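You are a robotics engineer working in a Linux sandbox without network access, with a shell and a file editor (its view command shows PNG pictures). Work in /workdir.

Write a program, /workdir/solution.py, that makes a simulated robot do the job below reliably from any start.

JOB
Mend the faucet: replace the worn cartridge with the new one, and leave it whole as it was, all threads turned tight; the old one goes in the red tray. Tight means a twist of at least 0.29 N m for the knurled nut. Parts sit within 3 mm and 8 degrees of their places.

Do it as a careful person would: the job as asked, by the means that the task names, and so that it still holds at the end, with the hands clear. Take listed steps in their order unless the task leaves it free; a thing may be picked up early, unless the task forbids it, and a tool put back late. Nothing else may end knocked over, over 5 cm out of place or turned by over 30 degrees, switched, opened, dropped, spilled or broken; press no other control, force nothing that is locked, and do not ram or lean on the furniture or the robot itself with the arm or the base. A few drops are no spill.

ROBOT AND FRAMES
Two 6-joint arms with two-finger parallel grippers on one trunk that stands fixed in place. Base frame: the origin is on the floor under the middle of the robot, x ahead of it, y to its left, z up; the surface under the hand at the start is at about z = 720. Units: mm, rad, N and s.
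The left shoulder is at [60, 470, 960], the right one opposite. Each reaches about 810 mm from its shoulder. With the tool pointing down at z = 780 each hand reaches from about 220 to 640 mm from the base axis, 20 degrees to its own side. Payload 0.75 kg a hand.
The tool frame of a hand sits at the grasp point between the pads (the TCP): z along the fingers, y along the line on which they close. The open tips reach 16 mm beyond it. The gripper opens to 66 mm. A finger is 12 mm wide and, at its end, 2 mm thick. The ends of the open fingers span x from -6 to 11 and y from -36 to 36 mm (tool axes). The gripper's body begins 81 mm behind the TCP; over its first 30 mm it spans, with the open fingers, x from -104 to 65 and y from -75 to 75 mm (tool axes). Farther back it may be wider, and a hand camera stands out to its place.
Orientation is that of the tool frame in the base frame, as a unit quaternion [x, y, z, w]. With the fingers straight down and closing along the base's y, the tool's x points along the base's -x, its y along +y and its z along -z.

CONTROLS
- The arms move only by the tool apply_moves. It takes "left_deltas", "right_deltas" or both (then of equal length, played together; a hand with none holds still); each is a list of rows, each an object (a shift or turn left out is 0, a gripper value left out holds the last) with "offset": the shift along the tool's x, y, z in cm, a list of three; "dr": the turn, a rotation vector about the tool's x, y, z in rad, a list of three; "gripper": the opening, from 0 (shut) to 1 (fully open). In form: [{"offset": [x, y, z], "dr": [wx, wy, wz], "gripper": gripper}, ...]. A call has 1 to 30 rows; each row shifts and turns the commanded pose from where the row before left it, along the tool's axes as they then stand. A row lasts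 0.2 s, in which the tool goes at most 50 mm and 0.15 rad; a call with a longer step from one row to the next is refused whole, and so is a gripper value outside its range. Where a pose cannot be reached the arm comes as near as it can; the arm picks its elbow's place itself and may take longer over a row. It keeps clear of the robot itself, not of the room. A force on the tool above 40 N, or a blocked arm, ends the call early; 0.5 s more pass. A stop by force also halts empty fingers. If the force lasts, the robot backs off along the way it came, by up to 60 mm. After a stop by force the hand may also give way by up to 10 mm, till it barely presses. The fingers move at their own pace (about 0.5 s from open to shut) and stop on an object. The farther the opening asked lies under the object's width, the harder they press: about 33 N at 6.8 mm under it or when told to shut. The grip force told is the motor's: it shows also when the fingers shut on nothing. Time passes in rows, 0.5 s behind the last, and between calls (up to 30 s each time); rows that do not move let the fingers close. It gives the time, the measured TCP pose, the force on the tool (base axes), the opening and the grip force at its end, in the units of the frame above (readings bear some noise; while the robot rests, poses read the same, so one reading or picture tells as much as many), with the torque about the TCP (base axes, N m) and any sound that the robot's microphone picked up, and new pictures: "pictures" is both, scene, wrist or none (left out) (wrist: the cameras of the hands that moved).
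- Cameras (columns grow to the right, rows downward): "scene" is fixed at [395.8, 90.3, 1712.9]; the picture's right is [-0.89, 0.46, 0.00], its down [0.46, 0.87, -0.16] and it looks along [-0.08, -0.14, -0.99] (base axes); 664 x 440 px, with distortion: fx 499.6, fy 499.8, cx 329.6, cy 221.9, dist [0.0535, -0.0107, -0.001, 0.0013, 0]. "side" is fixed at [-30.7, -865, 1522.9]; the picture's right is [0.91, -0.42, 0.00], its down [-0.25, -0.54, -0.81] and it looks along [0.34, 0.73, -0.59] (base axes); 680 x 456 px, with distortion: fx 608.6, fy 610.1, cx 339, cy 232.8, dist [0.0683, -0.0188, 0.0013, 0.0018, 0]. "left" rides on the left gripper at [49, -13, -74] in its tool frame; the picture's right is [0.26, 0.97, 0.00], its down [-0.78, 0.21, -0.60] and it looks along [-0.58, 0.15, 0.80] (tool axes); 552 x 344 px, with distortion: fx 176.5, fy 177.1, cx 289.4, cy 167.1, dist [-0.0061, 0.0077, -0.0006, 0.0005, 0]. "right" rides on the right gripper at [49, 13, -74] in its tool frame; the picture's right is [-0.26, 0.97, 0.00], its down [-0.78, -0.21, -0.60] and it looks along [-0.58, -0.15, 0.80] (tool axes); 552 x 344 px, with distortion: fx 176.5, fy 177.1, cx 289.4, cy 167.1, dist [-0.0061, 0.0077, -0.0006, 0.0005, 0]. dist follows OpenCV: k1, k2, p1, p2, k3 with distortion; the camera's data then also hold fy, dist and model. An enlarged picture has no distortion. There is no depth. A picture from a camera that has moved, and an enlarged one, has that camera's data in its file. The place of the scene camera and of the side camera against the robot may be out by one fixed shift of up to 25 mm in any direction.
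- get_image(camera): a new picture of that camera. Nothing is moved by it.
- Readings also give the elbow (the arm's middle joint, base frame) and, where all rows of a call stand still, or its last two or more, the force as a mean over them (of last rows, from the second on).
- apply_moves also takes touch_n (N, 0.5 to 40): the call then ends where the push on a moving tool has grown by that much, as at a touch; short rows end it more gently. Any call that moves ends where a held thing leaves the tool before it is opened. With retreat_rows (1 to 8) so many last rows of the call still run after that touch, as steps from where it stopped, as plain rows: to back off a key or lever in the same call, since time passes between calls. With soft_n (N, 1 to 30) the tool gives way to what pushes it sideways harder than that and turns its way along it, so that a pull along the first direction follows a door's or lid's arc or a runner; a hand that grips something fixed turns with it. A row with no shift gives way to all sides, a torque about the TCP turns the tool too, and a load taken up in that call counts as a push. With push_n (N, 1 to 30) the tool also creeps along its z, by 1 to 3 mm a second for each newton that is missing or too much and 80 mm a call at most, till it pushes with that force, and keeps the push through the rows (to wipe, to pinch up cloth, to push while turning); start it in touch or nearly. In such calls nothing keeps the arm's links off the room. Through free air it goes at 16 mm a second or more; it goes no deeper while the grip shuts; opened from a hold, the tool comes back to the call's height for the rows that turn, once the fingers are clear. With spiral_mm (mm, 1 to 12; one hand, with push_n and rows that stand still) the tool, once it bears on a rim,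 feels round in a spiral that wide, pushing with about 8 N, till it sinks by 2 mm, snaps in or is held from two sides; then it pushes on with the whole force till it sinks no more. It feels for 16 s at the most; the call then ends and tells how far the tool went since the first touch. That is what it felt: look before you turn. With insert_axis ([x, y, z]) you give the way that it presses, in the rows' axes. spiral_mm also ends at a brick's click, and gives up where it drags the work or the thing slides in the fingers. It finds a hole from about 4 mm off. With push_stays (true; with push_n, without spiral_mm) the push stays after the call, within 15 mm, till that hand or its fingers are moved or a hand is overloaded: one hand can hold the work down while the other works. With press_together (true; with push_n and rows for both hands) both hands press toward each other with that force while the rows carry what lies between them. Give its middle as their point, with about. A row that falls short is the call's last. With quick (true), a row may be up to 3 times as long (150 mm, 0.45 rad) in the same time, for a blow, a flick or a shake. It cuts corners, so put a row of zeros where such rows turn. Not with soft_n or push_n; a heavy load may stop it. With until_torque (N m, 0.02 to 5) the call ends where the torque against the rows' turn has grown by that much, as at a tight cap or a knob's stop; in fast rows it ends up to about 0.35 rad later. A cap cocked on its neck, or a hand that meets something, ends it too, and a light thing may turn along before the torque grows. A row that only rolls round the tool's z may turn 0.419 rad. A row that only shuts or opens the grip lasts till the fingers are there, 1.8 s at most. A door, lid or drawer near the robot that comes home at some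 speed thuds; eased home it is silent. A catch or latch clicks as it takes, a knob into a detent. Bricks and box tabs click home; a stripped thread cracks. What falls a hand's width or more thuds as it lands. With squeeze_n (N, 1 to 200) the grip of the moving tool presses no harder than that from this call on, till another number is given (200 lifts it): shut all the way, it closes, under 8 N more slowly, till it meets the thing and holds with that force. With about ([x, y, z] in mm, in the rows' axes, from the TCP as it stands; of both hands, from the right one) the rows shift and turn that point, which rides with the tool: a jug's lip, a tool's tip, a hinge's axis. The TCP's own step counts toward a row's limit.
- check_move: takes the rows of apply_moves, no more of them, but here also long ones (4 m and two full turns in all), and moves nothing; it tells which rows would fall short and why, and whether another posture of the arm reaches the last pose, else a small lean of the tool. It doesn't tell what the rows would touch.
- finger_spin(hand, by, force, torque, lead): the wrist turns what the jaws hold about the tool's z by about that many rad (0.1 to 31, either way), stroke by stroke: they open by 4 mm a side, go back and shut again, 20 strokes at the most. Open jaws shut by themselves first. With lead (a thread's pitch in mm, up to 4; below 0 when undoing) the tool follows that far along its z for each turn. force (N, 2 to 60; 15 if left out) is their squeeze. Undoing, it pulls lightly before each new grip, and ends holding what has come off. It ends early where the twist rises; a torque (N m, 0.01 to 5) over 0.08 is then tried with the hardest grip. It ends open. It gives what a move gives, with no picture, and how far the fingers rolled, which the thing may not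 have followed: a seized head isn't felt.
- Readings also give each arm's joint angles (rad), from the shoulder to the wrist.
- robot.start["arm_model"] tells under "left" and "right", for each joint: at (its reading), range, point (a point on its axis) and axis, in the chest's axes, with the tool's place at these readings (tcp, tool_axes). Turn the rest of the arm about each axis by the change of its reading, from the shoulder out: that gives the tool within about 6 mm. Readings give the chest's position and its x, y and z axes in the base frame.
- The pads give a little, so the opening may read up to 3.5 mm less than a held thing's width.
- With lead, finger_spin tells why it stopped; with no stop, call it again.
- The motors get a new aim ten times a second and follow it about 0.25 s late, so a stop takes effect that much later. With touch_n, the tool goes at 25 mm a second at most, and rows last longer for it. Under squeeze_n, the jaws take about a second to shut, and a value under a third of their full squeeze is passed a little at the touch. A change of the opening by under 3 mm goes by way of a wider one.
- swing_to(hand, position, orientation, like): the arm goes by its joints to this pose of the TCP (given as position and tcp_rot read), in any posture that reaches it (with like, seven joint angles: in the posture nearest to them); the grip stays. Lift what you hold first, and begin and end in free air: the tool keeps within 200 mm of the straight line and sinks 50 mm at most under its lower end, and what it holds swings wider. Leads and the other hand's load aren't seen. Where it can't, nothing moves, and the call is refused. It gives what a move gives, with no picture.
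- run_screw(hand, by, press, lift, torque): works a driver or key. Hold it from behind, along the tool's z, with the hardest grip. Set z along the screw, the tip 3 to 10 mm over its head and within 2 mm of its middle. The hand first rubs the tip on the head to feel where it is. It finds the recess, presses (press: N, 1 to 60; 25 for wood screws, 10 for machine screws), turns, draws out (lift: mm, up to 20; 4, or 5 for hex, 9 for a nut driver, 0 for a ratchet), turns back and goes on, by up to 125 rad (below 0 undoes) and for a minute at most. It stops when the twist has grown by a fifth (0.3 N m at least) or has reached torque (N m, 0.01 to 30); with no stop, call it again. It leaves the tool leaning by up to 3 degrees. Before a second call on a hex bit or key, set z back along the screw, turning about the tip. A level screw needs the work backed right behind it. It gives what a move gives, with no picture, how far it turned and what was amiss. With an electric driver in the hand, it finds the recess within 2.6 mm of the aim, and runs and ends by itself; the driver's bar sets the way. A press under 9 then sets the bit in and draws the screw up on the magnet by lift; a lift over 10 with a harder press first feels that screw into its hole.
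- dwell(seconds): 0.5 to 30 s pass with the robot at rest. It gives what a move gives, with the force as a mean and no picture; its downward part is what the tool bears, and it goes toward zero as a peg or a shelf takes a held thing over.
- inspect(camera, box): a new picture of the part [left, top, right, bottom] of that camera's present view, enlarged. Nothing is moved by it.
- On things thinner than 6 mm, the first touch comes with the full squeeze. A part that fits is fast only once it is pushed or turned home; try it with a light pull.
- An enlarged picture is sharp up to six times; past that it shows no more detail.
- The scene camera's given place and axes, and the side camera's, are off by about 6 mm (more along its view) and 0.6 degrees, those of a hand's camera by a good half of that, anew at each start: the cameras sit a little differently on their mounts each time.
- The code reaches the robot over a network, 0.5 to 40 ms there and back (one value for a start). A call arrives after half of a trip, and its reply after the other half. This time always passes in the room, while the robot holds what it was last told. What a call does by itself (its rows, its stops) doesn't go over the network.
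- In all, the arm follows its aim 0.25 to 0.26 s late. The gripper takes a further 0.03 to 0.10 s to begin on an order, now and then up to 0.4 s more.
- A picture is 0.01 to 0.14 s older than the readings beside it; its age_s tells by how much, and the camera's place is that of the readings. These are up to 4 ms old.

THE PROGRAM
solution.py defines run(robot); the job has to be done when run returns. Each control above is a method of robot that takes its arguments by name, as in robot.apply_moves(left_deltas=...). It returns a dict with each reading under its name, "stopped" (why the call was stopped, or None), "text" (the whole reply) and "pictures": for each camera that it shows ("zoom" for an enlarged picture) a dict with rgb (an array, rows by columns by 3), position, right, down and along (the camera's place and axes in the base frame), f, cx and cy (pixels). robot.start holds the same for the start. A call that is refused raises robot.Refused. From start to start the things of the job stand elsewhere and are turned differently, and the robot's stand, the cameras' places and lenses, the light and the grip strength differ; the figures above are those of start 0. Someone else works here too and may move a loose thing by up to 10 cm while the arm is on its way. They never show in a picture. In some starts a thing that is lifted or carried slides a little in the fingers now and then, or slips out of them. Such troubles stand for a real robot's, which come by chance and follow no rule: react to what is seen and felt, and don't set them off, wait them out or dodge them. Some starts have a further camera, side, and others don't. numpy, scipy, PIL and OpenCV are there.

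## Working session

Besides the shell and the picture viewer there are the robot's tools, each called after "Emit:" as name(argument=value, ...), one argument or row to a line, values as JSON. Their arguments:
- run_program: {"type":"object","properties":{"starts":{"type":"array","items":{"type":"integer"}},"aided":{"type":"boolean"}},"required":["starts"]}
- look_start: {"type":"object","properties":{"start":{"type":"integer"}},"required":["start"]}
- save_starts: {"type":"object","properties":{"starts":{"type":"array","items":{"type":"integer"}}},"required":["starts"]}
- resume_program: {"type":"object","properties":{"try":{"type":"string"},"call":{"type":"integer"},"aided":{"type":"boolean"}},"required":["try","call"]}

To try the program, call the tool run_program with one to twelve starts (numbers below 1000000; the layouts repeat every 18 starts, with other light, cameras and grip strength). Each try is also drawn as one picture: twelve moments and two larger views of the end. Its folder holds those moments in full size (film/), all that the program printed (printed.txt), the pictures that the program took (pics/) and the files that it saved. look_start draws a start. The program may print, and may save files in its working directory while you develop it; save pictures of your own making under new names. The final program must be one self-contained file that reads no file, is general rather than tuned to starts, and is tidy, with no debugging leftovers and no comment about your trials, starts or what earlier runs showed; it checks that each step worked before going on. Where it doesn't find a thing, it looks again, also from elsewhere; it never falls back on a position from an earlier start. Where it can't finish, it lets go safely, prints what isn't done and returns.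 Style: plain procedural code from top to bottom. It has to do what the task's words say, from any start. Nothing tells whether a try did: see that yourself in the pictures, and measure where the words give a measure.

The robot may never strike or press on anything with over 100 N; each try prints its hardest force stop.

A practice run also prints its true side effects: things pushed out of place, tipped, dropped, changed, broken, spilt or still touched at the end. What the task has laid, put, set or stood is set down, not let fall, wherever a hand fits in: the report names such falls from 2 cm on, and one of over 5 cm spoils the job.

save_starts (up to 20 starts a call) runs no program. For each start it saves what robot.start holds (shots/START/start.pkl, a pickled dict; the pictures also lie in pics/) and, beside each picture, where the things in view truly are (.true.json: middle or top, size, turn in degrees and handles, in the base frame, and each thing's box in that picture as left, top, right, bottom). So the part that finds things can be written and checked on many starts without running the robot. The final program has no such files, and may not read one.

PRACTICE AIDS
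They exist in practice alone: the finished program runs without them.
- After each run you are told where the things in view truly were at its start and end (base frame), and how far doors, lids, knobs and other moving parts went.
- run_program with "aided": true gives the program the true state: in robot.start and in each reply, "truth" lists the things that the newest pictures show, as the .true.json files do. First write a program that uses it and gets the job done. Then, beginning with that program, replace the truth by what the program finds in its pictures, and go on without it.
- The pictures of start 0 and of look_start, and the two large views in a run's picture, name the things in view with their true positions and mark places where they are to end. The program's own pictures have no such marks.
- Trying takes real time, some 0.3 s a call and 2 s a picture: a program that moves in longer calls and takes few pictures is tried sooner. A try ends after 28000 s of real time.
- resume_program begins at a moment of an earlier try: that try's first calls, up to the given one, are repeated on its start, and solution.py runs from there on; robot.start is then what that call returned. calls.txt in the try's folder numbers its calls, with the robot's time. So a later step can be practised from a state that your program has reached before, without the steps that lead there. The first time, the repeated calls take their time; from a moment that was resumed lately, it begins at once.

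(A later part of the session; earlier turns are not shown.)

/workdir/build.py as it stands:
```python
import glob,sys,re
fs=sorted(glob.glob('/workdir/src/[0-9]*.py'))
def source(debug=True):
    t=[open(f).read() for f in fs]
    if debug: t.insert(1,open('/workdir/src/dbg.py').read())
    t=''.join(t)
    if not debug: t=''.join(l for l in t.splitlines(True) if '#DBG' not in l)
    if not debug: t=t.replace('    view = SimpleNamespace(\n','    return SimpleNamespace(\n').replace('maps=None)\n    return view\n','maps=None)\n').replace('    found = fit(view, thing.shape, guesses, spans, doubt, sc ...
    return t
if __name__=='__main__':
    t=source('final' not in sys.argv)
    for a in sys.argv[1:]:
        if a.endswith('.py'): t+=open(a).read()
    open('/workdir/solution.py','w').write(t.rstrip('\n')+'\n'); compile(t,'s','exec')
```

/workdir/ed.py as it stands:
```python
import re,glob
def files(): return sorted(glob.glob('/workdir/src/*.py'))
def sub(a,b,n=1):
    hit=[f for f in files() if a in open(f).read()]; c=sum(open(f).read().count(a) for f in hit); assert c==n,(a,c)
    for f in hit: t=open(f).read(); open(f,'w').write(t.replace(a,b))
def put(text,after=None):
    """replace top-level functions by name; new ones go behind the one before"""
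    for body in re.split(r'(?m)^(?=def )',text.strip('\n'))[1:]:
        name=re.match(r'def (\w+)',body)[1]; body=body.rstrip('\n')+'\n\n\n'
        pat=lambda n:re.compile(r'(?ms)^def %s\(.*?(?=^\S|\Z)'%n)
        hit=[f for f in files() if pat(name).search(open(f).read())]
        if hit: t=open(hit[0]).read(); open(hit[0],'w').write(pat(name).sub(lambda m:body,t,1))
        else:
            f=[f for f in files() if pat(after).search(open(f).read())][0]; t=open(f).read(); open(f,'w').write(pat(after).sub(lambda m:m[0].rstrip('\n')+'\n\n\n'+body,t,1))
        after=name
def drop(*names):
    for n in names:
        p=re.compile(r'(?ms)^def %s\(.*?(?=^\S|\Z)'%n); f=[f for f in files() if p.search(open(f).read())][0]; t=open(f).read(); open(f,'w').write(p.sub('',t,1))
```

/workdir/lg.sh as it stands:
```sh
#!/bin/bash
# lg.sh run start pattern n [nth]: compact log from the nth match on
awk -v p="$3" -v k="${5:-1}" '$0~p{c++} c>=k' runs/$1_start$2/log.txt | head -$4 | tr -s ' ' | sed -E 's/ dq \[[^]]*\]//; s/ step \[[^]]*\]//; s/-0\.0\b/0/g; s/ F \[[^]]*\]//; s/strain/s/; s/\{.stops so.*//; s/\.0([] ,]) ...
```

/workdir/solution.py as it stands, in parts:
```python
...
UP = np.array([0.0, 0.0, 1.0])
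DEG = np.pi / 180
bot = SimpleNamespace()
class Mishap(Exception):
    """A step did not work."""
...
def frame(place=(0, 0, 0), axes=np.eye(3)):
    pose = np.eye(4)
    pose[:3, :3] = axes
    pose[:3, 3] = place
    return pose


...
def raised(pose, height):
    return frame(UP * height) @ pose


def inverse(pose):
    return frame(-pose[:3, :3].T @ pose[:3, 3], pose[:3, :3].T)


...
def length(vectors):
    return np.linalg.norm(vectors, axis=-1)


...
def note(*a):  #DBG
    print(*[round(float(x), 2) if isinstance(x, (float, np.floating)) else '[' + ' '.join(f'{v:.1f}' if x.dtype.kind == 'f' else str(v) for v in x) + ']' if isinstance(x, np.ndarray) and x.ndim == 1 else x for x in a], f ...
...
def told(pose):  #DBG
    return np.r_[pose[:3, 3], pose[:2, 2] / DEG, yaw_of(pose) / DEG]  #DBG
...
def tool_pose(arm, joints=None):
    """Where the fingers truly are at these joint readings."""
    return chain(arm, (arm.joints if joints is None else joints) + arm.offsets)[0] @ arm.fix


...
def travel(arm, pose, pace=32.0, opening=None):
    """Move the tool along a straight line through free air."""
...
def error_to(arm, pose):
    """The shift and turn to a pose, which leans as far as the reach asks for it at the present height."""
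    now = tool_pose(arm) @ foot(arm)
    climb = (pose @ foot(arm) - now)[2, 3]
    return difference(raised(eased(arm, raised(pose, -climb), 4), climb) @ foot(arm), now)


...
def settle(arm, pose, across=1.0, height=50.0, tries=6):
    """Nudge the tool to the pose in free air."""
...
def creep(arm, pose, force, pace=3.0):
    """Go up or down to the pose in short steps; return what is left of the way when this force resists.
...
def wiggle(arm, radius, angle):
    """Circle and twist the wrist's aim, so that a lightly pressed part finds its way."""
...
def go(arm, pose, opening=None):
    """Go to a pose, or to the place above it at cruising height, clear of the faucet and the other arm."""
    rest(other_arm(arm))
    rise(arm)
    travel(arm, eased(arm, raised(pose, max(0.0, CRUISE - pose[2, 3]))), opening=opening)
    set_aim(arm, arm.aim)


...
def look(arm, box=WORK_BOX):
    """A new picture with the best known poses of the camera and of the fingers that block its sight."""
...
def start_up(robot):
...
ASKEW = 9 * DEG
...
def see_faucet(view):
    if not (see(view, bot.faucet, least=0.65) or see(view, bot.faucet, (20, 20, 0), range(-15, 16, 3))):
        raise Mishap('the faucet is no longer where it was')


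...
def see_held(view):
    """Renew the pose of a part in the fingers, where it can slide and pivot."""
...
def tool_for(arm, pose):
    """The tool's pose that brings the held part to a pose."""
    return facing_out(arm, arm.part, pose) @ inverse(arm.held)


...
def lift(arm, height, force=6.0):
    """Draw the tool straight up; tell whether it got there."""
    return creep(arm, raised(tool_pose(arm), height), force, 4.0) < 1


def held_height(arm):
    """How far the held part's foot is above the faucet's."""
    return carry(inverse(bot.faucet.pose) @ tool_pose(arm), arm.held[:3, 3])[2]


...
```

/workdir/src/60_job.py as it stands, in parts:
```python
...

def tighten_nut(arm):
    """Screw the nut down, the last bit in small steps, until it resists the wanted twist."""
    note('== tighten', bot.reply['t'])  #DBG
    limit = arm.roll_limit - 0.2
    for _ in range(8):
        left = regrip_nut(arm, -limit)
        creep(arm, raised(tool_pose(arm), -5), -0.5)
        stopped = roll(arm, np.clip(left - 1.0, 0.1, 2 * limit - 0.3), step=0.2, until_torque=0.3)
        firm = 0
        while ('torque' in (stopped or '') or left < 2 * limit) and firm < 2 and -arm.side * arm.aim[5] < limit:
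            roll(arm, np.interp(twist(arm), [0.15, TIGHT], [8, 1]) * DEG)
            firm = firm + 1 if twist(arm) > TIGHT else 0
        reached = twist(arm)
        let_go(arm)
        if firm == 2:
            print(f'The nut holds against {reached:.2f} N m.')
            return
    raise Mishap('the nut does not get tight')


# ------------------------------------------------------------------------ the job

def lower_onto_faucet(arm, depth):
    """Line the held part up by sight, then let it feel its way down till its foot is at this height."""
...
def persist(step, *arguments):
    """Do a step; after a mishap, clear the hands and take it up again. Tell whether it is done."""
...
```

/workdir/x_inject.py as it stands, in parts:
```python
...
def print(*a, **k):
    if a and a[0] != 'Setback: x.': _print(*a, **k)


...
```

```bash
cd /workdir && ./lg.sh 037 138 "== lower left handle" 170 | cut -c1-175 | awk '/MISHAP/{print; exit} {print}'
```

```text
== lower left handle 1187.2
 . 1190.7 l 14 [447.7 65.7 918.1] lag [1 9 15 -3 -5 1] 0.05 w 42.6 32.4 
 travel [-0.6 -0.3 3.9 -0.2 -0.2 0]
 set_aim 1191.4 [1 9 14 -3 -5 1] 
 held 161 handle q 0.82 [-0.4 0.2 0.6 0.1 0.6 -0.6] span 4
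 see 161 handle q 0.82 [448.3 63.6 894.8 0.3 0.6 0.6] TRUE [446, 95, 913] -90 3 [893, 933]
 see 161 faucet q 0.84 [447 65.2 718.7 0.1 0 0] TRUE [445, 119, 770] -90 0 [720, 820]
 . 1193.3 l 6 [446.2 65.7 893.1] lag [0 5 9 0 -6 5] 0.03 w 42.4 33.1 
 travel [1 -0.5 5.8 -0.4 -0.1 0]
 settled [1.1 -0.6 0.8 -0.4 -0.1 0] 0
 crept [1.1 -0.6 0.8 -0.4 -0.1 0] s 0.0
 held 162 handle q 0.81 [-0.7 0.1 0 0.2 2.7 -2.2] span 4
 see 162 handle q 0.81 [446.7 63.5 870 0.3 2.5 2.2] TRUE [443, 95, 887] -87 4 [865, 909]
 see 162 faucet q 0.83 [447.2 65.5 718.7 0.1 0 0] TRUE [445, 119, 770] -90 0 [720, 820]
 . 1194.2 l 1 [445 67.9 888.3] lag [-2 4 23 5 -11 5] 0.09 w 42.4 32.2  nudge [0.7 2 -3.3 2.5 -0.2 -2.1] climb -1.5 s 0.0
 crept [2.6 -2.7 1.8 1.2 -0.6 -0.8] s 0.0
 . 1195 l 1 [446.6 66.1 887.8] lag [0 10 13 0 -1 3] 0.06 w 42.4 32.4  nudge [2.6 -2.7 1.8 1.2 -0.6 -0.8] climb 0 s 0.0
 . 1195.7 l 1 [447.9 64.7 888.4] lag [-1 17 -2 2 10 2] 0.04 w 42.3 31.9  nudge [0.7 -1.2 2.2 0.6 -0.1 0] climb 0 s 0.0
 . 1196.4 l 1 [447.9 64.7 888.4] lag [-2 17 -1 3 7 1] 0.06 w 42.4 33  nudge [-0.5 0.2 1.7 0.6 -0.1 0] climb 0 s 0.0
 . 1197.1 l 1 [448 64.7 888.3] lag [-2 17 -1 2 4 0] 0.06 w 42.3 32.5  nudge [-0.5 0.2 1.7 0.6 -0.1 0] climb 0 s 0.0
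 . 1197.8 l 1 [448 64.7 888.3] lag [-2 16 0 2 2 -1] 0.05 w 42.3 32.2  nudge [-0.6 0.2 1.7 0.5 -0.1 0] climb 0 s 0.0
 settled [-0.6 0.2 1.7 0.5 -0.1 0] 4
 crept [-0.7 0.2 -0.8 0.5 -0.1 0] s 0.0
 . 1198.6 l 1 [448 64.7 888.2] lag [-3 16 0 3 0 -2] 0.04 w 42.3 32.7  nudge [-0.7 0.2 -0.8 0.5 -0.1 0] climb 0 s 0.0
 . 1199.3 l 1 [447.7 64.5 888] lag [-3 16 1 2 -2 -3] 0.04 w 42.3 32.3  nudge [-0.6 0.2 -0.7 0.5 -0.1 0] climb 0 s 0.0
 . 1200 l 1 [447.6 64.6 887.8] lag [-3 17 1 2 -3 -4] 0.03 w 42.3 32.9  nudge [-0.3 0.3 -0.5 0.5 -0.1 0.1] climb 0 s 0.0
 settled [-0.2 0.2 -0.3 0.5 -0.1 0.1] 3
 . 1200.7 l 1 [446.3 65.4 884.9] lag [-1 15 9 -1 -5 -5] -0.04 w 42.3 32.4  nudge [-0.2 0.2 -5.8 0.5 -0.1 0.1] climb -1.5 s 0.0
 . 1201.4 l 1 [446.2 65.3 884.9] lag [0 13 8 -1 1 -7] 0 w 42.3 32.5  nudge [1.1 -0.7 -2.9 0.1 -0.2 0.2] climb -1.5 s 0.0
 . 1202.1 l 1 [447 64.3 884.2] lag [0 11 8 -1 -2 -4] -0.04 w 42.3 32.4  nudge [1.2 -0.6 -2.9 0.1 -0.2 0.2] climb -1.5 s 0.0
 . 1202.9 l 1 [447.1 64.4 882.9] lag [1 9 11 -1 -5 -3] -0.02 w 42.4 32.5  nudge [0.2 0.6 -2.2 0.4 0.1 0] climb -1.5 s 0.0
 crept [0.1 0.4 -0.9 0.4 0.1 -0.1] s 0.0
 . 1203.8 l 2 [447.2 63.5 882.4] lag [1 3 16 2 -11 -3] -0.04 w 42.3 32.5  nudge [0 0 -15.9 0 0 0] climb -2.5 s 0.0
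 . 1204.7 l 2 [447.2 63.5 882.4] lag [2 0 14 2 -10 -2] 0.03 w 42.3 32.5  nudge [-0.1 1.1 -15.4 0.4 0.1 0] climb -2.5 s 0.0
 . 1205.6 l 2 [446.8 64 882.4] lag [3 0 5 2 1 -1] 0.02 w 42.3 32.7  nudge [-0.1 1.1 -15.4 0.4 0.1 0] climb -2.5 s 0.0
 . 1206.3 l 1 [446.9 64 882.4] lag [2 -4 3 2 2 -1] 0.03 w 42.3 32.5 
 . 1207 l 1 [446.9 64 882.4] lag [2 -8 3 2 2 -1] 0.02 w 42.3 32.3 
 crept [0.3 0.5 -15.3 0.1 -0.2 0] s -1.29
 feel 3 [-0.5 -0.9 140.3 0.1 0.5 0.1]
 . 1213.6 l 30 [446.8 63.7 877.2] lag [3 2 2 1 -1 -8] -0.13 w 42.1 32.5 
 . 1214.5 l 2 [446.6 63.6 877.3] lag [3 -1 0 2 4 -8] -0.09 w 42.1 32  nudge [0 0 -10.2 0 0 0] climb -2.5 s 0.0
 . 1215.2 l 1 [446.7 63.3 876.8] lag [3 -5 0 3 1 -8] -0.09 w 42.1 31.9 
 crept [0 0.4 -9.8 0.1 0 0] s -1.07
 . 1216.1 l 2 [446.6 62.9 876.6] lag [4 -9 0 2 2 -8] -0.12 w 42.1 32.2  nudge [0 0 -9.8 0 0 0] climb -2.5 s -1.07
 . 1216.8 l 1 [446.5 62.6 876.4] lag [4 -14 0 4 1 -8] -0.08 w 42.1 31.7 
 . 1217.6 l 1 [446.2 62.2 875.3] lag [5 -14 -3 3 3 -8] -0.1 w 42.1 31.9 
 crept [0.5 1.2 -8.2 0 0 0.1] s -3.13
 feel 5 [-1.2 -2.6 133.2 0.3 0.3 -0.5]
 . 1224.1 l 30 [445.6 59.6 870.8] lag [7 -6 -3 9 -8 -9] -0.12 w 41.4 29.7 
 crept [0 0 -3.8 0 0 0] s -1.59
 . 1225 l 2 [445.6 59.5 870.8] lag [7 -10 -5 9 -4 -6] -0.08 w 41.4 29.8  nudge [0 0 -3.8 0 0 0] climb -2.5 s -1.59
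 . 1225.7 l 1 [445.7 59.4 870.7] lag [7 -10 -12 9 2 -4] -0.02 w 41.4 29.2 
 crept [-0.1 0.1 -3.7 -0.1 -0.1 -0.3] s -3.24
 feel 6 [-1.8 -5.5 128.7 0.5 0.6 -0.3]
 . 1232.3 l 30 [445.7 59.7 869.8] lag [7 -13 -4 8 -5 -13] -0.15 w 41.4 29.3 
 crept [0 0 -2.8 0 0 0] s -2.96
 . 1233.2 l 2 [445.8 59.7 869.7] lag [7 -16 -6 9 -1 -9] -0.07 w 41.4 29.9  nudge [0 0 -2.8 0 0 0] climb -2.5 s -2.96
 crept [-0.1 0 -2.7 0 0 -0.3] s -3.78
 feel 0 [-1.6 -5.2 127.7 0.5 0.6 -0.6]
 . 1234.5 l 4 [445.2 60 872.4] lag [7 56 0 8 -6 -8] -0.1 w 41.4 29.6  nudge [0 0 21.3 0 0 0] climb 4 s -3.78
 . 1235.6 l 3 [445.3 59.9 872.9] lag [8 61 3 8 -10 -7] -0.02 w 41.4 29.4  nudge [0.6 -0.3 18.6 0 0.1 0] climb 4 s 0.0
 . 1236.3 l 1 [446 60.1 876.6] lag [6 62 2 8 -9 -3] 0 w 41.4 28.9 
 . 1237.5 l 3 [448.4 63.8 882.3] lag [0 55 9 2 -9 2] 0.08 w 41.4 29.1  nudge [-0.3 -0.3 14.4 0.3 0.3 -0.3] climb 4 s 0.0
 . 1238.6 l 3 [445.8 64 883.1] lag [-2 55 21 0 -10 4] 0.04 w 41.4 29.1  nudge [-2.9 -4.1 8.7 0.1 0.6 -0.7] climb 4 s 0.0
 . 1239.7 l 3 [446.4 61.7 888.9] lag [-3 56 12 0 -1 1] -0.01 w 41.4 29.3  nudge [-0.1 -4.4 7.9 -0.2 0.3 -0.4] climb 4 s 0.02
 . 1240.6 l 2 [446 59.5 892.4] lag [-1 51 18 -3 -10 1] 0.02 w 41.4 29.6  nudge [-0.8 -1.9 2.1 0.1 0.6 -0.1] climb 2.15 s 0.0
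 crept [-0.6 0.4 -1.4 0.5 1 0.1] s 0.0
 held 163 handle q 0.53 [0.6 1 -4.1 -0.2 -5.2 -1] span 4
 see 163 handle q 0.53 [445.4 59.7 873.4 -0.6 -4 0.5] TRUE [441, 78, 915] -82 40 [864, 966]
 held 163 handle q 0.65 [3.2 0.6 1.1 0.2 -28.5 1.2] span 12
 see 163 handle q 0.65 [446.7 65.9 871.1 -3 -26.3 -0.4] TRUE [441, 78, 915] -82 40 [864, 966]
 see 163 faucet q 0.83 [447 65.6 718.9 0.2 0 0] TRUE [445, 119, 770] -90 0 [720, 820]
 . 1242.3 l 2 [445.3 57.4 888.9] lag [4 14 5 -6 -2 -6] -0.07 w 41.4 28.6  nudge [0.7 -0.4 -4.2 -27.2 3 1.1] climb -1.5 s 0.0
 crept [1.7 0 -0.5 -26.7 3 1] s 0.0
 . 1243 l 1 [446 58.2 882.5] lag [4 25 7 -6 -4 -6] -0.07 w 41.4 29.8  nudge [1.7 0 -0.5 -26.7 3 1] climb 0 s 0.0
 . 1243.8 l 1 [446.7 58.9 877.2] lag [4 36 4 -8 -3 2] -0.06 w 41.4 29.4  nudge [1.2 -0.6 5.9 -26.2 2.5 0.4] climb 0 s 0.0
 . 1244.5 l 1 [445.8 59.5 870.9] lag [4 46 6 -8 -2 6] -0.02 w 41.4 29.6  nudge [0.6 -1.1 11.3 -25.7 2.1 -0.3] climb 0 s 0.0
 . 1245.2 l 1 [446.1 59.1 870.8] lag [4 45 9 -4 -2 8] -0.02 w 41.4 30  nudge [1.7 -1.5 17.6 -25.2 1.7 -0.2] climb 0 s 0.0
 . 1245.9 l 1 [446.2 58.5 871.1] lag [4 44 10 -1 -2 2] 0 w 41.4 29.5  nudge [1.4 -0.6 17.9 -24 1.6 -0.3] climb 0 s 0.0
 settled [1.3 0.4 17.8 -22.8 1.8 0.2] 4
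 crept [1.3 0.4 15.3 -22.8 1.8 0.2] s 0.0
 . 1246.6 l 1 [446.4 58.3 871.2] lag [8 50 0 -5 8 8] 0.02 w 41.4 29.6  nudge [1.3 0.4 15.3 -22.8 1.8 0.2] climb 0 s 0.0
 . 1247.3 l 1 [446.3 58.3 871.4] lag [9 44 11 -2 -4 4] 0.01 w 41.4 29.4  nudge [1.1 0.9 15.3 -22.2 1.7 0] climb 0 s 0.0
 . 1248 l 1 [446.6 58.5 871.6] lag [11 44 10 -2 -5 7] 0.02 w 41.4 29.5  nudge [1.1 1.4 15.2 -20.9 1.8 0.1] climb 0 s 0.0
 . 1248.8 l 1 [446.7 59.2 871.6] lag [11 46 7 1 -3 5] -0.03 w 41.4 29.6  nudge [0.9 1.5 15.1 -19.9 1.8 0] climb 0 s 0.0
 . 1249.5 l 1 [446.7 59.5 871.8] lag [12 47 5 1 -1 10] -0.01 w 41.4 29  nudge [0.9 1.2 15.2 -18.9 1.5 0.1] climb 0 s 0.0
 settled [1 1.3 15.1 -18 1.3 -0.1] 4
 crept [0.9 1.3 9.6 -18 1.3 -0.1] s 0.0
 . 1250.6 l 3 [446.7 59.5 870.7] lag [9 6 9 4 -5 2] -0.01 w 41.4 29  nudge [0 0 -5.4 0 0 0] climb -2.5 s 0.0
 . 1251.5 l 2 [446.7 59.3 870.6] lag [9 2 7 4 -1 -2] -0.08 w 41.4 29.4  nudge [-0.1 0.1 -4.3 0.2 0.1 0.4] climb -2.5 s 0.0
 . 1252.4 l 2 [446.6 58.9 870.1] lag [10 -1 7 6 -1 -6] -0.06 w 41.4 29.5  nudge [0 0.3 -4.2 0.2 0.1 0.4] climb -2.5 s 0.0
 . 1253.4 l 2 [446.6 58.9 869.9] lag [10 -4 5 6 2 0] -0.02 w 41.4 29.4  nudge [0 0.7 -3.7 0.4 0.1 0.3] climb -2.5 s 0.0
 . 1254.1 l 1 [446.6 58.8 869.6] lag [11 -8 4 6 1 0] -0.07 w 41.4 29.3 
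 crept [0.1 0.9 -3.2 0.4 0 -0.2] s -1.21
 . 1255 l 2 [446.8 58.6 869] lag [10 -11 4 6 2 1] -0.03 w 41.4 29.2  nudge [0 0 -3.2 0 0 0] climb -2.5 s -1.21
 . 1255.9 l 2 [446.9 58.4 868.8] lag [10 -14 2 6 5 3] -0.05 w 41.4 29.7  nudge [-0.2 0.2 -2.6 0.1 0.1 -0.1] climb -2.5 s -1.87
 . 1256.6 l 1 [447 58.2 868.7] lag [10 -18 2 6 3 3] -0.09 w 41.4 28.9 
 crept [-0.4 0.6 -2.3 0.1 0.1 -0.1] s -3.49
 . 1257.8 l 3 [447.1 57.7 867.7] lag [10 -24 4 9 2 3] -0.05 w 41.4 29.2  nudge [0 0 -10 0 0 0] climb -4 s -3.49
 . 1258.9 l 3 [447 57.6 867.7] lag [10 -32 4 11 4 5] 0.05 w 41.4 29.4  nudge [-0.1 0.6 -8.9 0.3 0.1 -0.1] climb -4 s -4.49
 . 1259.8 l 1 [447.1 57.3 867.6] lag [10 -39 4 11 2 5] 0.09 w 41.4 29.1 
 crept [-0.2 1 -8.8 0.4 0.1 -0.1] s -7.19
 pressed [-0.4 -3.8 126.2 -1.4 -16.9 0.9]
 . 1260.5 l 1 [446.9 57.2 868] lag [0 24 5 0 3 0] 0.09 w 41.4 28.9 
 . 1261.9 l 1 [446.7 57.1 868.2] lag [1 24 5 0 3 0] 0.02 w 57.4 0.1 
 . 1263.2 l 4 [447 57.1 869.4] lag [1 56 8 -2 -4 -1] 0.07 w 57.4 0.1  nudge [0 0 22 0 0 0] climb 4 s 0.0
 . 1264.3 l 3 [446.7 57.6 872.2] lag [1 57 9 -2 -4 -3] 0.05 w 57.4 0  nudge [-0.2 0 20.8 0 0.2 0] climb 4 s 0.0
 . 1265.4 l 3 [446.5 57.9 875.6] lag [0 59 7 -3 2 -4] 0.03 w 57.4 0.1  nudge [0 -0.5 18 0 0.1 0.1] climb 4 s 0.0
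 . 1266.5 l 3 [447.5 56.9 881.6] lag [0 54 9 -3 -4 -6] 0.04 w 57.4 0.1  nudge [0.3 -0.8 14.6 -0.1 0.1 0.1] climb 4 s 0.0
 . 1267.6 l 3 [445.8 58.3 884.2] lag [0 53 16 -3 -4 0] -0.04 w 57.4 0.1  nudge [-0.7 0.2 8.6 0.4 0.6 0.1] climb 4 s 0.0
 . 1268.8 l 3 [447.5 56.6 889.6] lag [0 53 11 -5 -5 2] 0.03 w 57.4 0  nudge [0.9 -1.2 6 0.1 0.2 -0.3] climb 4 s 0.0
 crept [-0.8 0.5 0.6 0.5 0.7 -0.2] s 0.0
 see 164 faucet q 0.81 [447.5 65.9 718.6 0.1 -0.1 0.1] TRUE [445, 119, 770] -90 0 [720, 820]
 see 164 handle q 0.38 [447.7 65.6 842.6 -0.8 -0.1 1.7] TRUE [440, 73, 893] -79 41 [841, 945]
 marks 0.71 0.47
 see 164 handle q 0.37 [447.7 65.5 842.6 -0.7 0.2 1.7] TRUE [440, 73, 893] -79 41 [841, 945]
 marks 0.71 0.46
MISHAP the handle does not sit on the faucet Traceback (most recent call last):
```

```bash
cd /workdir && cat > hs.py <<'EOF'
import glob,re,sys,collections
part=sys.argv[1]; cnt=collections.Counter()
for f in sorted(glob.glob('runs/0*/log.txt')):
    run=int(f[5:8])
    if run<int(sys.argv[2]): continue
    t=open(f).read()
    for m in re.finditer(r'== lower (\w+) '+part+r'.*?(?=\n== |MISHAP|pressed|\Z)',t,re.S):
        feels=re.findall(r'feel (\d) \[(\S+) (\S+) (\S+)',m[0]); end=t[m.end():m.end()+45].split('\n')[0]
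        cnt[len(feels)]+=1
        if len(feels)>=int(sys.argv[3]): print(f[5:-8],m[1][0],' '.join(f'{a}:({x},{y},{z})' for a,x,y,z in feels),'|',end)
print(sorted(cnt.items()))
EOF
python3 hs.py handle 24 1; for p in "new cartridge" ring nut dome; do echo $p; python3 hs.py "$p" 24 3; done
```

```text
024_start16 l 3:(-0.4,-1.6,138.6) 5:(-0.8,-1.7,137.9) 8:(-1.2,-0.1,127.5) 0:(-1.2,-0.2,123.3) | pressed [-0.9 -0.3 123.3 0.6 -0.5 -0.3]
024_start17 r 3:(0.6,0.7,141.8) 5:(1.3,3.3,126.0) | pressed [1.8 3.4 125.8 -0.4 -0.1 0.1]
024_start22 r 3:(-1.0,1.9,138.7) 5:(-2.4,0.6,125.0) | pressed [-1.8 0.8 124.8 1.0 0.2 -0.1]
024_start25 r 3:(1.4,1.6,141.5) 5:(1.7,2.8,141.4) 8:(-2.0,2.5,130.3) 0:(-1.9,3.0,124.7) | pressed [-1.7 3.0 124.7 0.4 0.0 0.1]
024_start3 r 3:(0.2,0.6,139.7) 5:(0.7,2.5,124.7) | pressed [0.9 2.7 123.9 0.4 0.2 0.1]
024_start30 l 3:(1.5,-4.4,139.6) 5:(0.1,1.0,130.1) 8:(-0.2,1.5,123.9) | pressed [0.1 1.3 123.7 0.7 -1.0 0.1]
024_start32 r 3:(1.7,-0.5,126.4) | pressed [1.8 -0.3 126.3 0.2 0.4 0.2]
024_start33 r 3:(2.2,0.8,138.4) 5:(2.4,-2.0,133.6) 8:(2.2,-0.3,127.8) 0:(0.9,-3.3,123.2) | pressed [1.0 -3.0 123.3 0.7 1.0 0.1]
031_start67 r 3:(-0.2,3.2,138.2) | pressed [-0.8 2.3 124.0 0.7 0.6 0.2]
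031_start68 r 3:(0.9,0.4,141.5) | pressed [1.6 2.4 125.0 0.2 -0.1 -0.1]
032_start100 r 3:(1.7,-1.1,140.5) | pressed [2.3 -1.8 124.9 0.3 1.3 -0.4]
032_start101 r 3:(0.3,0.4,141.3) | pressed [1.4 3.4 125.3 0.4 -0.4 0.2]
032_start102 l 3:(1.0,-0.9,141.5) 5:(1.3,-2.5,141.0) | pressed [0.7 1.1 124.0 0.5 -0.8 -0.1]
032_start103 r 3:(1.0,1.1,139.3) | pressed [1.5 1.1 123.9 0.7 0.6 -0.1]
032_start104 r 3:(0.0,2.4,139.8) | pressed [-0.7 2.7 125.0 0.1 0.4 0.2]
032_start106 l 3:(0.8,-0.1,142.8) 5:(0.1,0.3,128.0) | pressed [-0.2 -2.3 124.1 0.4 0.2 -0.4]
032_start106 l 3:(-0.5,-4.6,133.3) 5:(-0.3,-6.5,131.1) | pressed [-0.4 -6.8 116.0 0.4 0.2 0.0]
033_start77 r 3:(0.5,1.3,140.3) | pressed [0.1 3.5 124.4 0.5 0.4 0.0]
037_start138 l 3:(-0.5,-0.9,140.3) 5:(-1.2,-2.6,133.2) 6:(-1.8,-5.5,128.7) 0:(-1.6,-5.2,127.7) | pressed [-0.4 -3.8 126.2 -1.4 -16.9 0.9]
037_start138 l 3:(1.0,-1.1,140.8) 5:(-0.2,-3.5,140.1) 6:(-0.5,-5.8,139.6) 0:(-0.3,-2.3,131.0) 3:(-0.3,-0.3,131.8) | pressed [-0.3 -3.8 120.0 -0.1 -0.7 -0.3]
[(0, 22), (1, 8), (2, 6), (3, 1), (4, 4), (5, 1)]
new cartridge
024_start11 r 3:(0.8,1.2,98.9) 5:(-1.4,-0.5,98.1) 8:(2.4,1.0,97.0) 0:(1.9,-4.2,83.9) 3:(1.5,1.8,98.0) 5:(0.2,1.6,97.4) 8:(1.3,2.2,65.9) | pressed [2.5 3.0 64.2 0.1 0.2 -0.0]
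024_start8 r 3:(2.5,1.2,99.3) 5:(1.4,0.7,98.3) 8:(-1.5,0.5,65.4) | pressed [-0.2 0.6 63.8 0.7 0.6 -0.2]
[(0, 35), (1, 10), (2, 1), (3, 1), (7, 1)]
ring
[(0, 34), (1, 13)]
nut
024_start32 r 3:(1.1,1.9,100.0) 5:(1.2,2.6,99.1) 8:(1.1,-0.3,92.3) | pressed [1.2 -0.1 92.2 -0.2 -0.0 48.7]
[(0, 26), (1, 17), (2, 1), (3, 1)]
dome
[(0, 25), (1, 16), (2, 4)]
```

```bash
cd /workdir && python3 hs.py handle 24 0 | grep -v "3:(" | cut -c1-80; ./lg.sh 037 138 "== lower left handle" 200 2 | grep -v "^ *\(crept\|settled\)" | awk '/pressed/{print; exit} {print}' | sed -E 's/ nudge.*//' | grep -n "see\|feel\|pressed\| l 30 " | cut -c1-150; echo; ./lg.sh 032 106 "== lower left handle" 500 1 | grep  "see.*handle\|feel\|pressed\|MISHAP\|ON\|==" | cut -c1-110 | head -30
```

```text
026_start66 l  | pressed [1.1 -0.1 124.1 0.5 -0.7 0.1]
027_start54 r  | pressed [0.8 -0.3 125.3 0.3 1.0 -0.3]
027_start55 r  | pressed [-0.9 2.2 124.6 0.7 0.1 0.4]
027_start56 r  | pressed [-1.0 1.7 125.4 0.6 0.0 0.3]
027_start62 r  | pressed [2.4 1.6 124.6 -0.6 0.3 -0.0]
027_start65 r  | pressed [2.0 1.1 123.1 0.5 0.1 -0.7]
027_start70 l  | pressed [-0.4 -2.1 122.7 1.1 0.3 0.1]
028_start66 l  | pressed [1.2 0.4 124.7 0.3 -1.3 0.0]
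030_start58 r  | pressed [2.2 0.8 125.6 0.1 0.2 0.1]
031_start63 r  | MISHAP x Traceback (most recent call last):
031_start71 r  | pressed [0.2 1.3 127.1 0.1 -0.2 -0.3]
032_start105 r  | pressed [0.3 -0.1 124.6 0.3 0.2 -0.1]
032_start106 l  | pressed [0.0 -0.1 123.9 0.4 -0.6 -0.2]
032_start106 l  | pressed [-0.4 0.7 125.9 0.8 -0.3 -0.2]
032_start106 l  | pressed [0.1 -1.6 124.5 0.4 0.4 -0.2]
032_start107 r  | pressed [1.9 -0.3 125.6 -0.1 0.4 -0.1]
032_start108 r  | pressed [0.3 0.4 126.0 0.1 0.3 -0.4]
032_start109 r  | pressed [-0.4 2.6 124.6 0.5 0.0 0.1]
032_start110 r  | pressed [-0.6 2.7 126.0 0.6 -0.1 0.2]
033_start76 r  | pressed [0.6 0.0 125.3 0.7 0.8 -0.3]
033_start84 l  | MISHAP x Traceback (most recent call last):
033_start88 l  | pressed [-0.7 -1.7 122.3 0.3 -0.1 -0.2]
[(0, 22), (1, 8), (2, 6), (3, 1), (4, 4), (5, 1)]
6: see 194 handle q 0.8 [446.8 63.3 897 0.6 -0.1 0] TRUE [445, 94, 916] -90 2 [897, 935]
7: see 194 faucet q 0.87 [447.2 65.5 718.7 0.1 -0.1 0] TRUE [445, 119, 770] -90 0 [720, 820]
14: see 195 handle q 0.79 [447.5 64.5 864.6 0.3 -0.6 -0.4] TRUE [446, 95, 884] -90 2 [865, 903]
15: see 195 faucet q 0.85 [447.1 65.6 718.6 0.1 -0.1 0] TRUE [445, 119, 770] -90 0 [720, 820]
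27: feel 3 [1 -1.1 140.8 -0.1 -0.2 0]
28: . 1506.9 l 30 [447.1 62.9 881.5] lag [1 0 -6 3 4 -2] -0.02 w 42.6 32.8 
29: feel 5 [-0.2 -3.5 140.1 0 0 0]
30: . 1513.4 l 30 [446.7 60.6 881] lag [5 3 -8 3 -1 -4] -0.02 w 42.6 32.4 
32: feel 6 [-0.5 -5.8 139.6 -0.2 0.2 -0.2]
33: . 1520.9 l 30 [447 63.6 873.4] lag [0 11 -8 5 4 -2] 0.09 w 41.7 30.3 
40: feel 0 [-0.3 -2.3 131 0.6 -0.5 0.8]
48: see 196 handle q 0.73 [446.5 67 870.5 0.6 -11.7 0.6] TRUE [446, 93, 898] -93 15 [866, 930]
49: see 196 faucet q 0.85 [447.4 66 718.5 0.1 -0.1 0.1] TRUE [445, 119, 770] -90 0 [720, 820]
70: feel 3 [-0.3 -0.3 131.8 -0.2 -0.9 0.2]
71: . 1555 l 30 [447.2 65.2 860.2] lag [8 4 -5 11 5 -3] -0.03 w 40.7 27.7 
78: pressed [-0.3 -3.8 120 -0.1 -0.7 -0.3]

== lower left handle 1136.6
 see 149 handle q 0.71 [444.6 7.6 899.5 0.6 -1.7 1.1]
 see 150 handle q 0.76 [444.1 2 867.8 1 10.5 -0.1]
 feel 3 [0.8 -0.1 142.8 -0.1 0.4 -0.2]
 feel 5 [0.1 0.3 128 0.4 -0.1 -0.2]
 pressed [-0.2 -2.3 124.1 0.4 0.2 -0.4]
 see 151 handle q 0.71 [444.6 8.8 848.2 1.5 0.3 -2.3]
 ON handle [0 0.3 129.1 1.4 0.2 -2]
MISHAP the handle does not sit right Traceback (most recent call last):
== find handle 1211.8
 see 155 handle q 0.58 [444.2 8 848.2 -0.5 3.4 -3.8]
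== pick_up left handle 1216.6 [-1 0 21.5 14.8 0 90]
 see 156 handle q 0.75 [444.6 8.6 847.8 2.5 1 -3.5]
 ON handle [-0.2 0.5 128.3 2.4 1 -3.3]
 see 157 handle q 0.65 [444.8 9 847.7 2.4 0.6 -2.8]
 ON handle [0 0.5 128.3 2.3 0.5 -2.5]
 see 158 handle q 0.66 [445.6 9.5 896 1.4 1.9 -4]
 see 158 handle q 0.67 [445.2 9.4 895.2 1.7 2.6 -3.3]
== lower left handle 1246.8
 see 159 handle q 0.67 [445.1 5.2 900.6 -1.1 5.3 0.8]
 see 159 handle q 0.67 [445.1 5.2 900.6 -1.1 5.3 0.8]
 see 160 handle q 0.73 [445.6 10.6 869.2 -0.1 -3.3 -0.7]
 feel 3 [-0.5 -4.6 133.3 -0.5 0.6 -0.7]
 feel 5 [-0.3 -6.5 131.1 -0.1 0.8 -0.3]
 pressed [-0.4 -6.8 116 0.4 0.2 0]
 see 161 handle q 0.57 [444.8 7.9 839.6 0.2 5.1 -3]
 ON handle [0 0.1 120.5 0.1 5.2 -2.8]
MISHAP the handle does not sit right Traceback (most recent call last):
== find handle 1316.8
 see 165 handle q 0.73 [444.5 7.2 847.5 -0.7 3.7 -2]
```

```bash
cd /workdir && python3 - <<'EOF'
import glob,re,collections
D=collections.defaultdict(list)
for f in sorted(glob.glob('runs/0*/log.txt')):
    if int(f[5:8])<26: continue
    t=open(f).read()
    for m in re.finditer(r'== lower (\w+) ([a-z ]+) .*?(?=\n== |MISHAP|pressed|\Z)',t,re.S):
        tr=re.findall(r'travel \[\S+ \S+ (\S+)',m[0]); 
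        if len(tr)>1: D[m[2],m[1]].append(round(float(tr[-1])))
for k,v in sorted(D.items()): print(k,sorted(v))
EOF
grep -n "def lower_onto_faucet" -A42 src/60_job.py
```

```text
('dome', 'left') [0, 1, 1, 2, 4, 5, 5, 6, 7]
('dome', 'right') [-4, -4, -2, -2, 0, 1, 2, 2, 2, 2, 2, 2, 3, 3, 3, 3, 3, 3, 3, 3, 4, 5, 6]
('handle', 'left') [2, 4, 4, 5, 5, 5, 5, 5, 6, 6, 7, 12]
('handle', 'right') [-5, -4, 2, 2, 3, 3, 3, 3, 3, 4, 4, 4, 4, 4, 5, 6, 6, 7, 8, 8]
('new cartridge', 'left') [3, 4, 4, 4, 4, 4, 5, 5, 9]
('new cartridge', 'right') [-3, -1, -1, -1, 0, 0, 0, 0, 0, 1, 1, 2, 2, 2, 3, 3, 3, 3, 3, 3, 3, 4, 4, 4, 4, 5, 5]
('nut', 'left') [2, 2, 2, 4, 4, 4, 4, 6, 7]
('nut', 'right') [-4, -3, -3, -2, -1, 0, 2, 2, 2, 2, 3, 3, 3, 3, 3, 3, 4, 4, 4, 4, 4, 5, 5, 5, 7]
('ring', 'left') [1, 3, 3, 4, 4, 4, 4, 4, 5]
('ring', 'right') [-6, -6, -3, 0, 1, 1, 1, 2, 2, 2, 2, 3, 3, 3, 3, 3, 3, 4, 4, 4, 4, 5, 5, 5, 6, 6]
80:def lower_onto_faucet(arm, depth):
81-    """Line the held part up by sight, then let it feel its way down till its foot is at this height."""
82-    part = arm.part
83-    note('== lower', arm.name, part.name, bot.reply['t'])  #DBG
84-
85-    def goal(height):
86-        return tool_for(arm, bot.faucet.pose @ frame(UP * height))
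87-
88-    def measure():
89-        view = look(arm)
90-        if not see_held(view):
91-            raise Mishap(f'the {part.name} is askew in the fingers')
92-        see_faucet(view)
93-
94-    def sink(force):
95-        creep(arm, raised(tool_pose(arm), depth - 1 - held_height(arm)), -force, 2.5)
96-        return held_height(arm)
97-
98-    go(arm, goal(0))
99-    measure()
100-    clear = 152 if bot.stack else part.rim + 14
101-    travel(arm, goal(clear + 5), 12)
102-    settle(arm, goal(clear), 1.5)
103-    bot.stack.append(part)
104-    creep(arm, goal(part.rim + 10), -1.0, 5.0)
105-    for _ in range(4):
106-        measure()
107-        for height in (6, 3.5):
108-            creep(arm, goal(part.rim + height), -0.5, 1.5)
109-            settle(arm, goal(part.rim + height), 0.45, tries=5)
110-        creep(arm, goal(part.rim - 2), -0.3, 1.5)
111-        for size in (3, 5, 6, 0):
112-            if sink(0.5) < part.rim - 3 and sink(3.0) < depth + 1.5:
113-                return
114-            note('   feel', size, told(inverse(bot.faucet.pose) @ tool_pose(arm) @ arm.held))  #DBG
115-            if size:
116-                wiggle(arm, size, size * DEG)
117-        lift(arm, part.rim + 7 - held_height(arm), 7.0)
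118-    raise Mishap(f'the {part.name} did not go into its place')
119-
120-
121-def check_seat(arm, part, above=0.0):
122-    """Make sure by sight that a part sits at its place on the faucet, or so far above it."""
```

```bash
cd /workdir && cat > e13.py <<'EOF'
from ed import *
put('''
def feel_in(arm, depth):
    """Let the held part feel its way down; tell whether the hand has sunk far enough to bring its foot to depth."""
    def sink(force):
        creep(arm, raised(tool_pose(arm), depth - 1 - held_height(arm)), -force, 2.5)
        return held_height(arm)

    for size in (0, 3, 5):
        if size:
            note('   feel', size, told(inverse(bot.faucet.pose) @ tool_pose(arm) @ arm.held))  #DBG
            wiggle(arm, size, size * DEG)
        if sink(0.5) < arm.part.rim - 3 and sink(3.0) < depth + 1.5:
            return True
    note('   feel', 0, told(inverse(bot.faucet.pose) @ tool_pose(arm) @ arm.held))  #DBG
    return False
''','tighten_nut')
t=open('src/60_job.py').read()
head='# ------------------------------------------------------------------------ the job\n\n'
t=t.replace(head,'').replace('def feel_in(',head+'def feel_in(')
open('src/60_job.py','w').write(t)
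put('''
def lower_onto_faucet(arm, depth):
    """Line the held part up by sight, then let it feel its way down till its foot is at this height."""
    part = arm.part
    note('== lower', arm.name, part.name, bot.reply['t'])  #DBG

    def goal(height):
        return tool_for(arm, bot.faucet.pose @ frame(UP * height))

    def looks_straight(tolerance):
        view = look(arm)
        seen = see_held(view)
        see_faucet(view)
        note('   LEAN', seen, told(inverse(bot.faucet.pose) @ tool_pose(arm) @ arm.held))  #DBG
        return seen and length(error_to(arm, goal(part.rim))[3:5]) < tolerance

    go(arm, goal(0))
    if not looks_straight(3 * ASKEW):
        raise Mishap(f'the {part.name} is askew in the fingers')
    clear = max(152 * bool(bot.stack), part.rim + 15)
    travel(arm, goal(clear + 5), 12)
    settle(arm, goal(clear), 1.5)
    bot.stack.append(part)
    creep(arm, goal(part.rim + 10), -1.0, 5.0)
    for _ in range(5):
        if not looks_straight(1.4 * ASKEW):
            raise Mishap(f'the {part.name} is askew in the fingers')
        for height in (6, 3.5):
            creep(arm, goal(part.rim + height), -0.5, 1.5)
            settle(arm, goal(part.rim + height), 0.45, tries=5)
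        creep(arm, goal(part.rim - 2), -0.3, 1.5)
        # The hand also sinks if the handle tips on the stem instead of sliding onto it.
        if feel_in(arm, depth) and (part is not bot.handle or looks_straight(ASKEW) and held_height(arm) < depth + 8):
            return
        lift(arm, part.rim + 7 - held_height(arm), 7.0)
    raise Mishap(f'the {part.name} did not go into its place')
''')
EOF
python3 e13.py && cat > x_handle.py <<'EOF'


_draw_off = draw_off
def draw_off(arm):
    if arm.part is bot.handle and held_height(arm) < 132:
        held = arm.held.copy(); view = look(arm); ok = see_held(view); see_faucet(view)
        note('   BIAS', ok, told(inverse(bot.faucet.pose) @ tool_pose(arm) @ arm.held)); arm.held = held
    _draw_off(arm)

def run(robot):
    start_up(robot)
    ok = persist(find_cameras) and persist(take_stock)
    for k in range(5):
        ok = ok and persist(take_off, bot.handle) and persist(put_on, bot.handle)
    print('cycles ok' if ok else 'cycles failed')
EOF
python3 build.py final && python3 lint.py && awk 'length>120' solution.py; python3 build.py x_handle.py
```

```text
unused top: ['run']
red_coloured unused {'wood'}
unused fields {None}
fields read but never set {'inspect', 'swing_to', 'equations', 'apply_moves', 'start', 'x', 'Refused'}
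```

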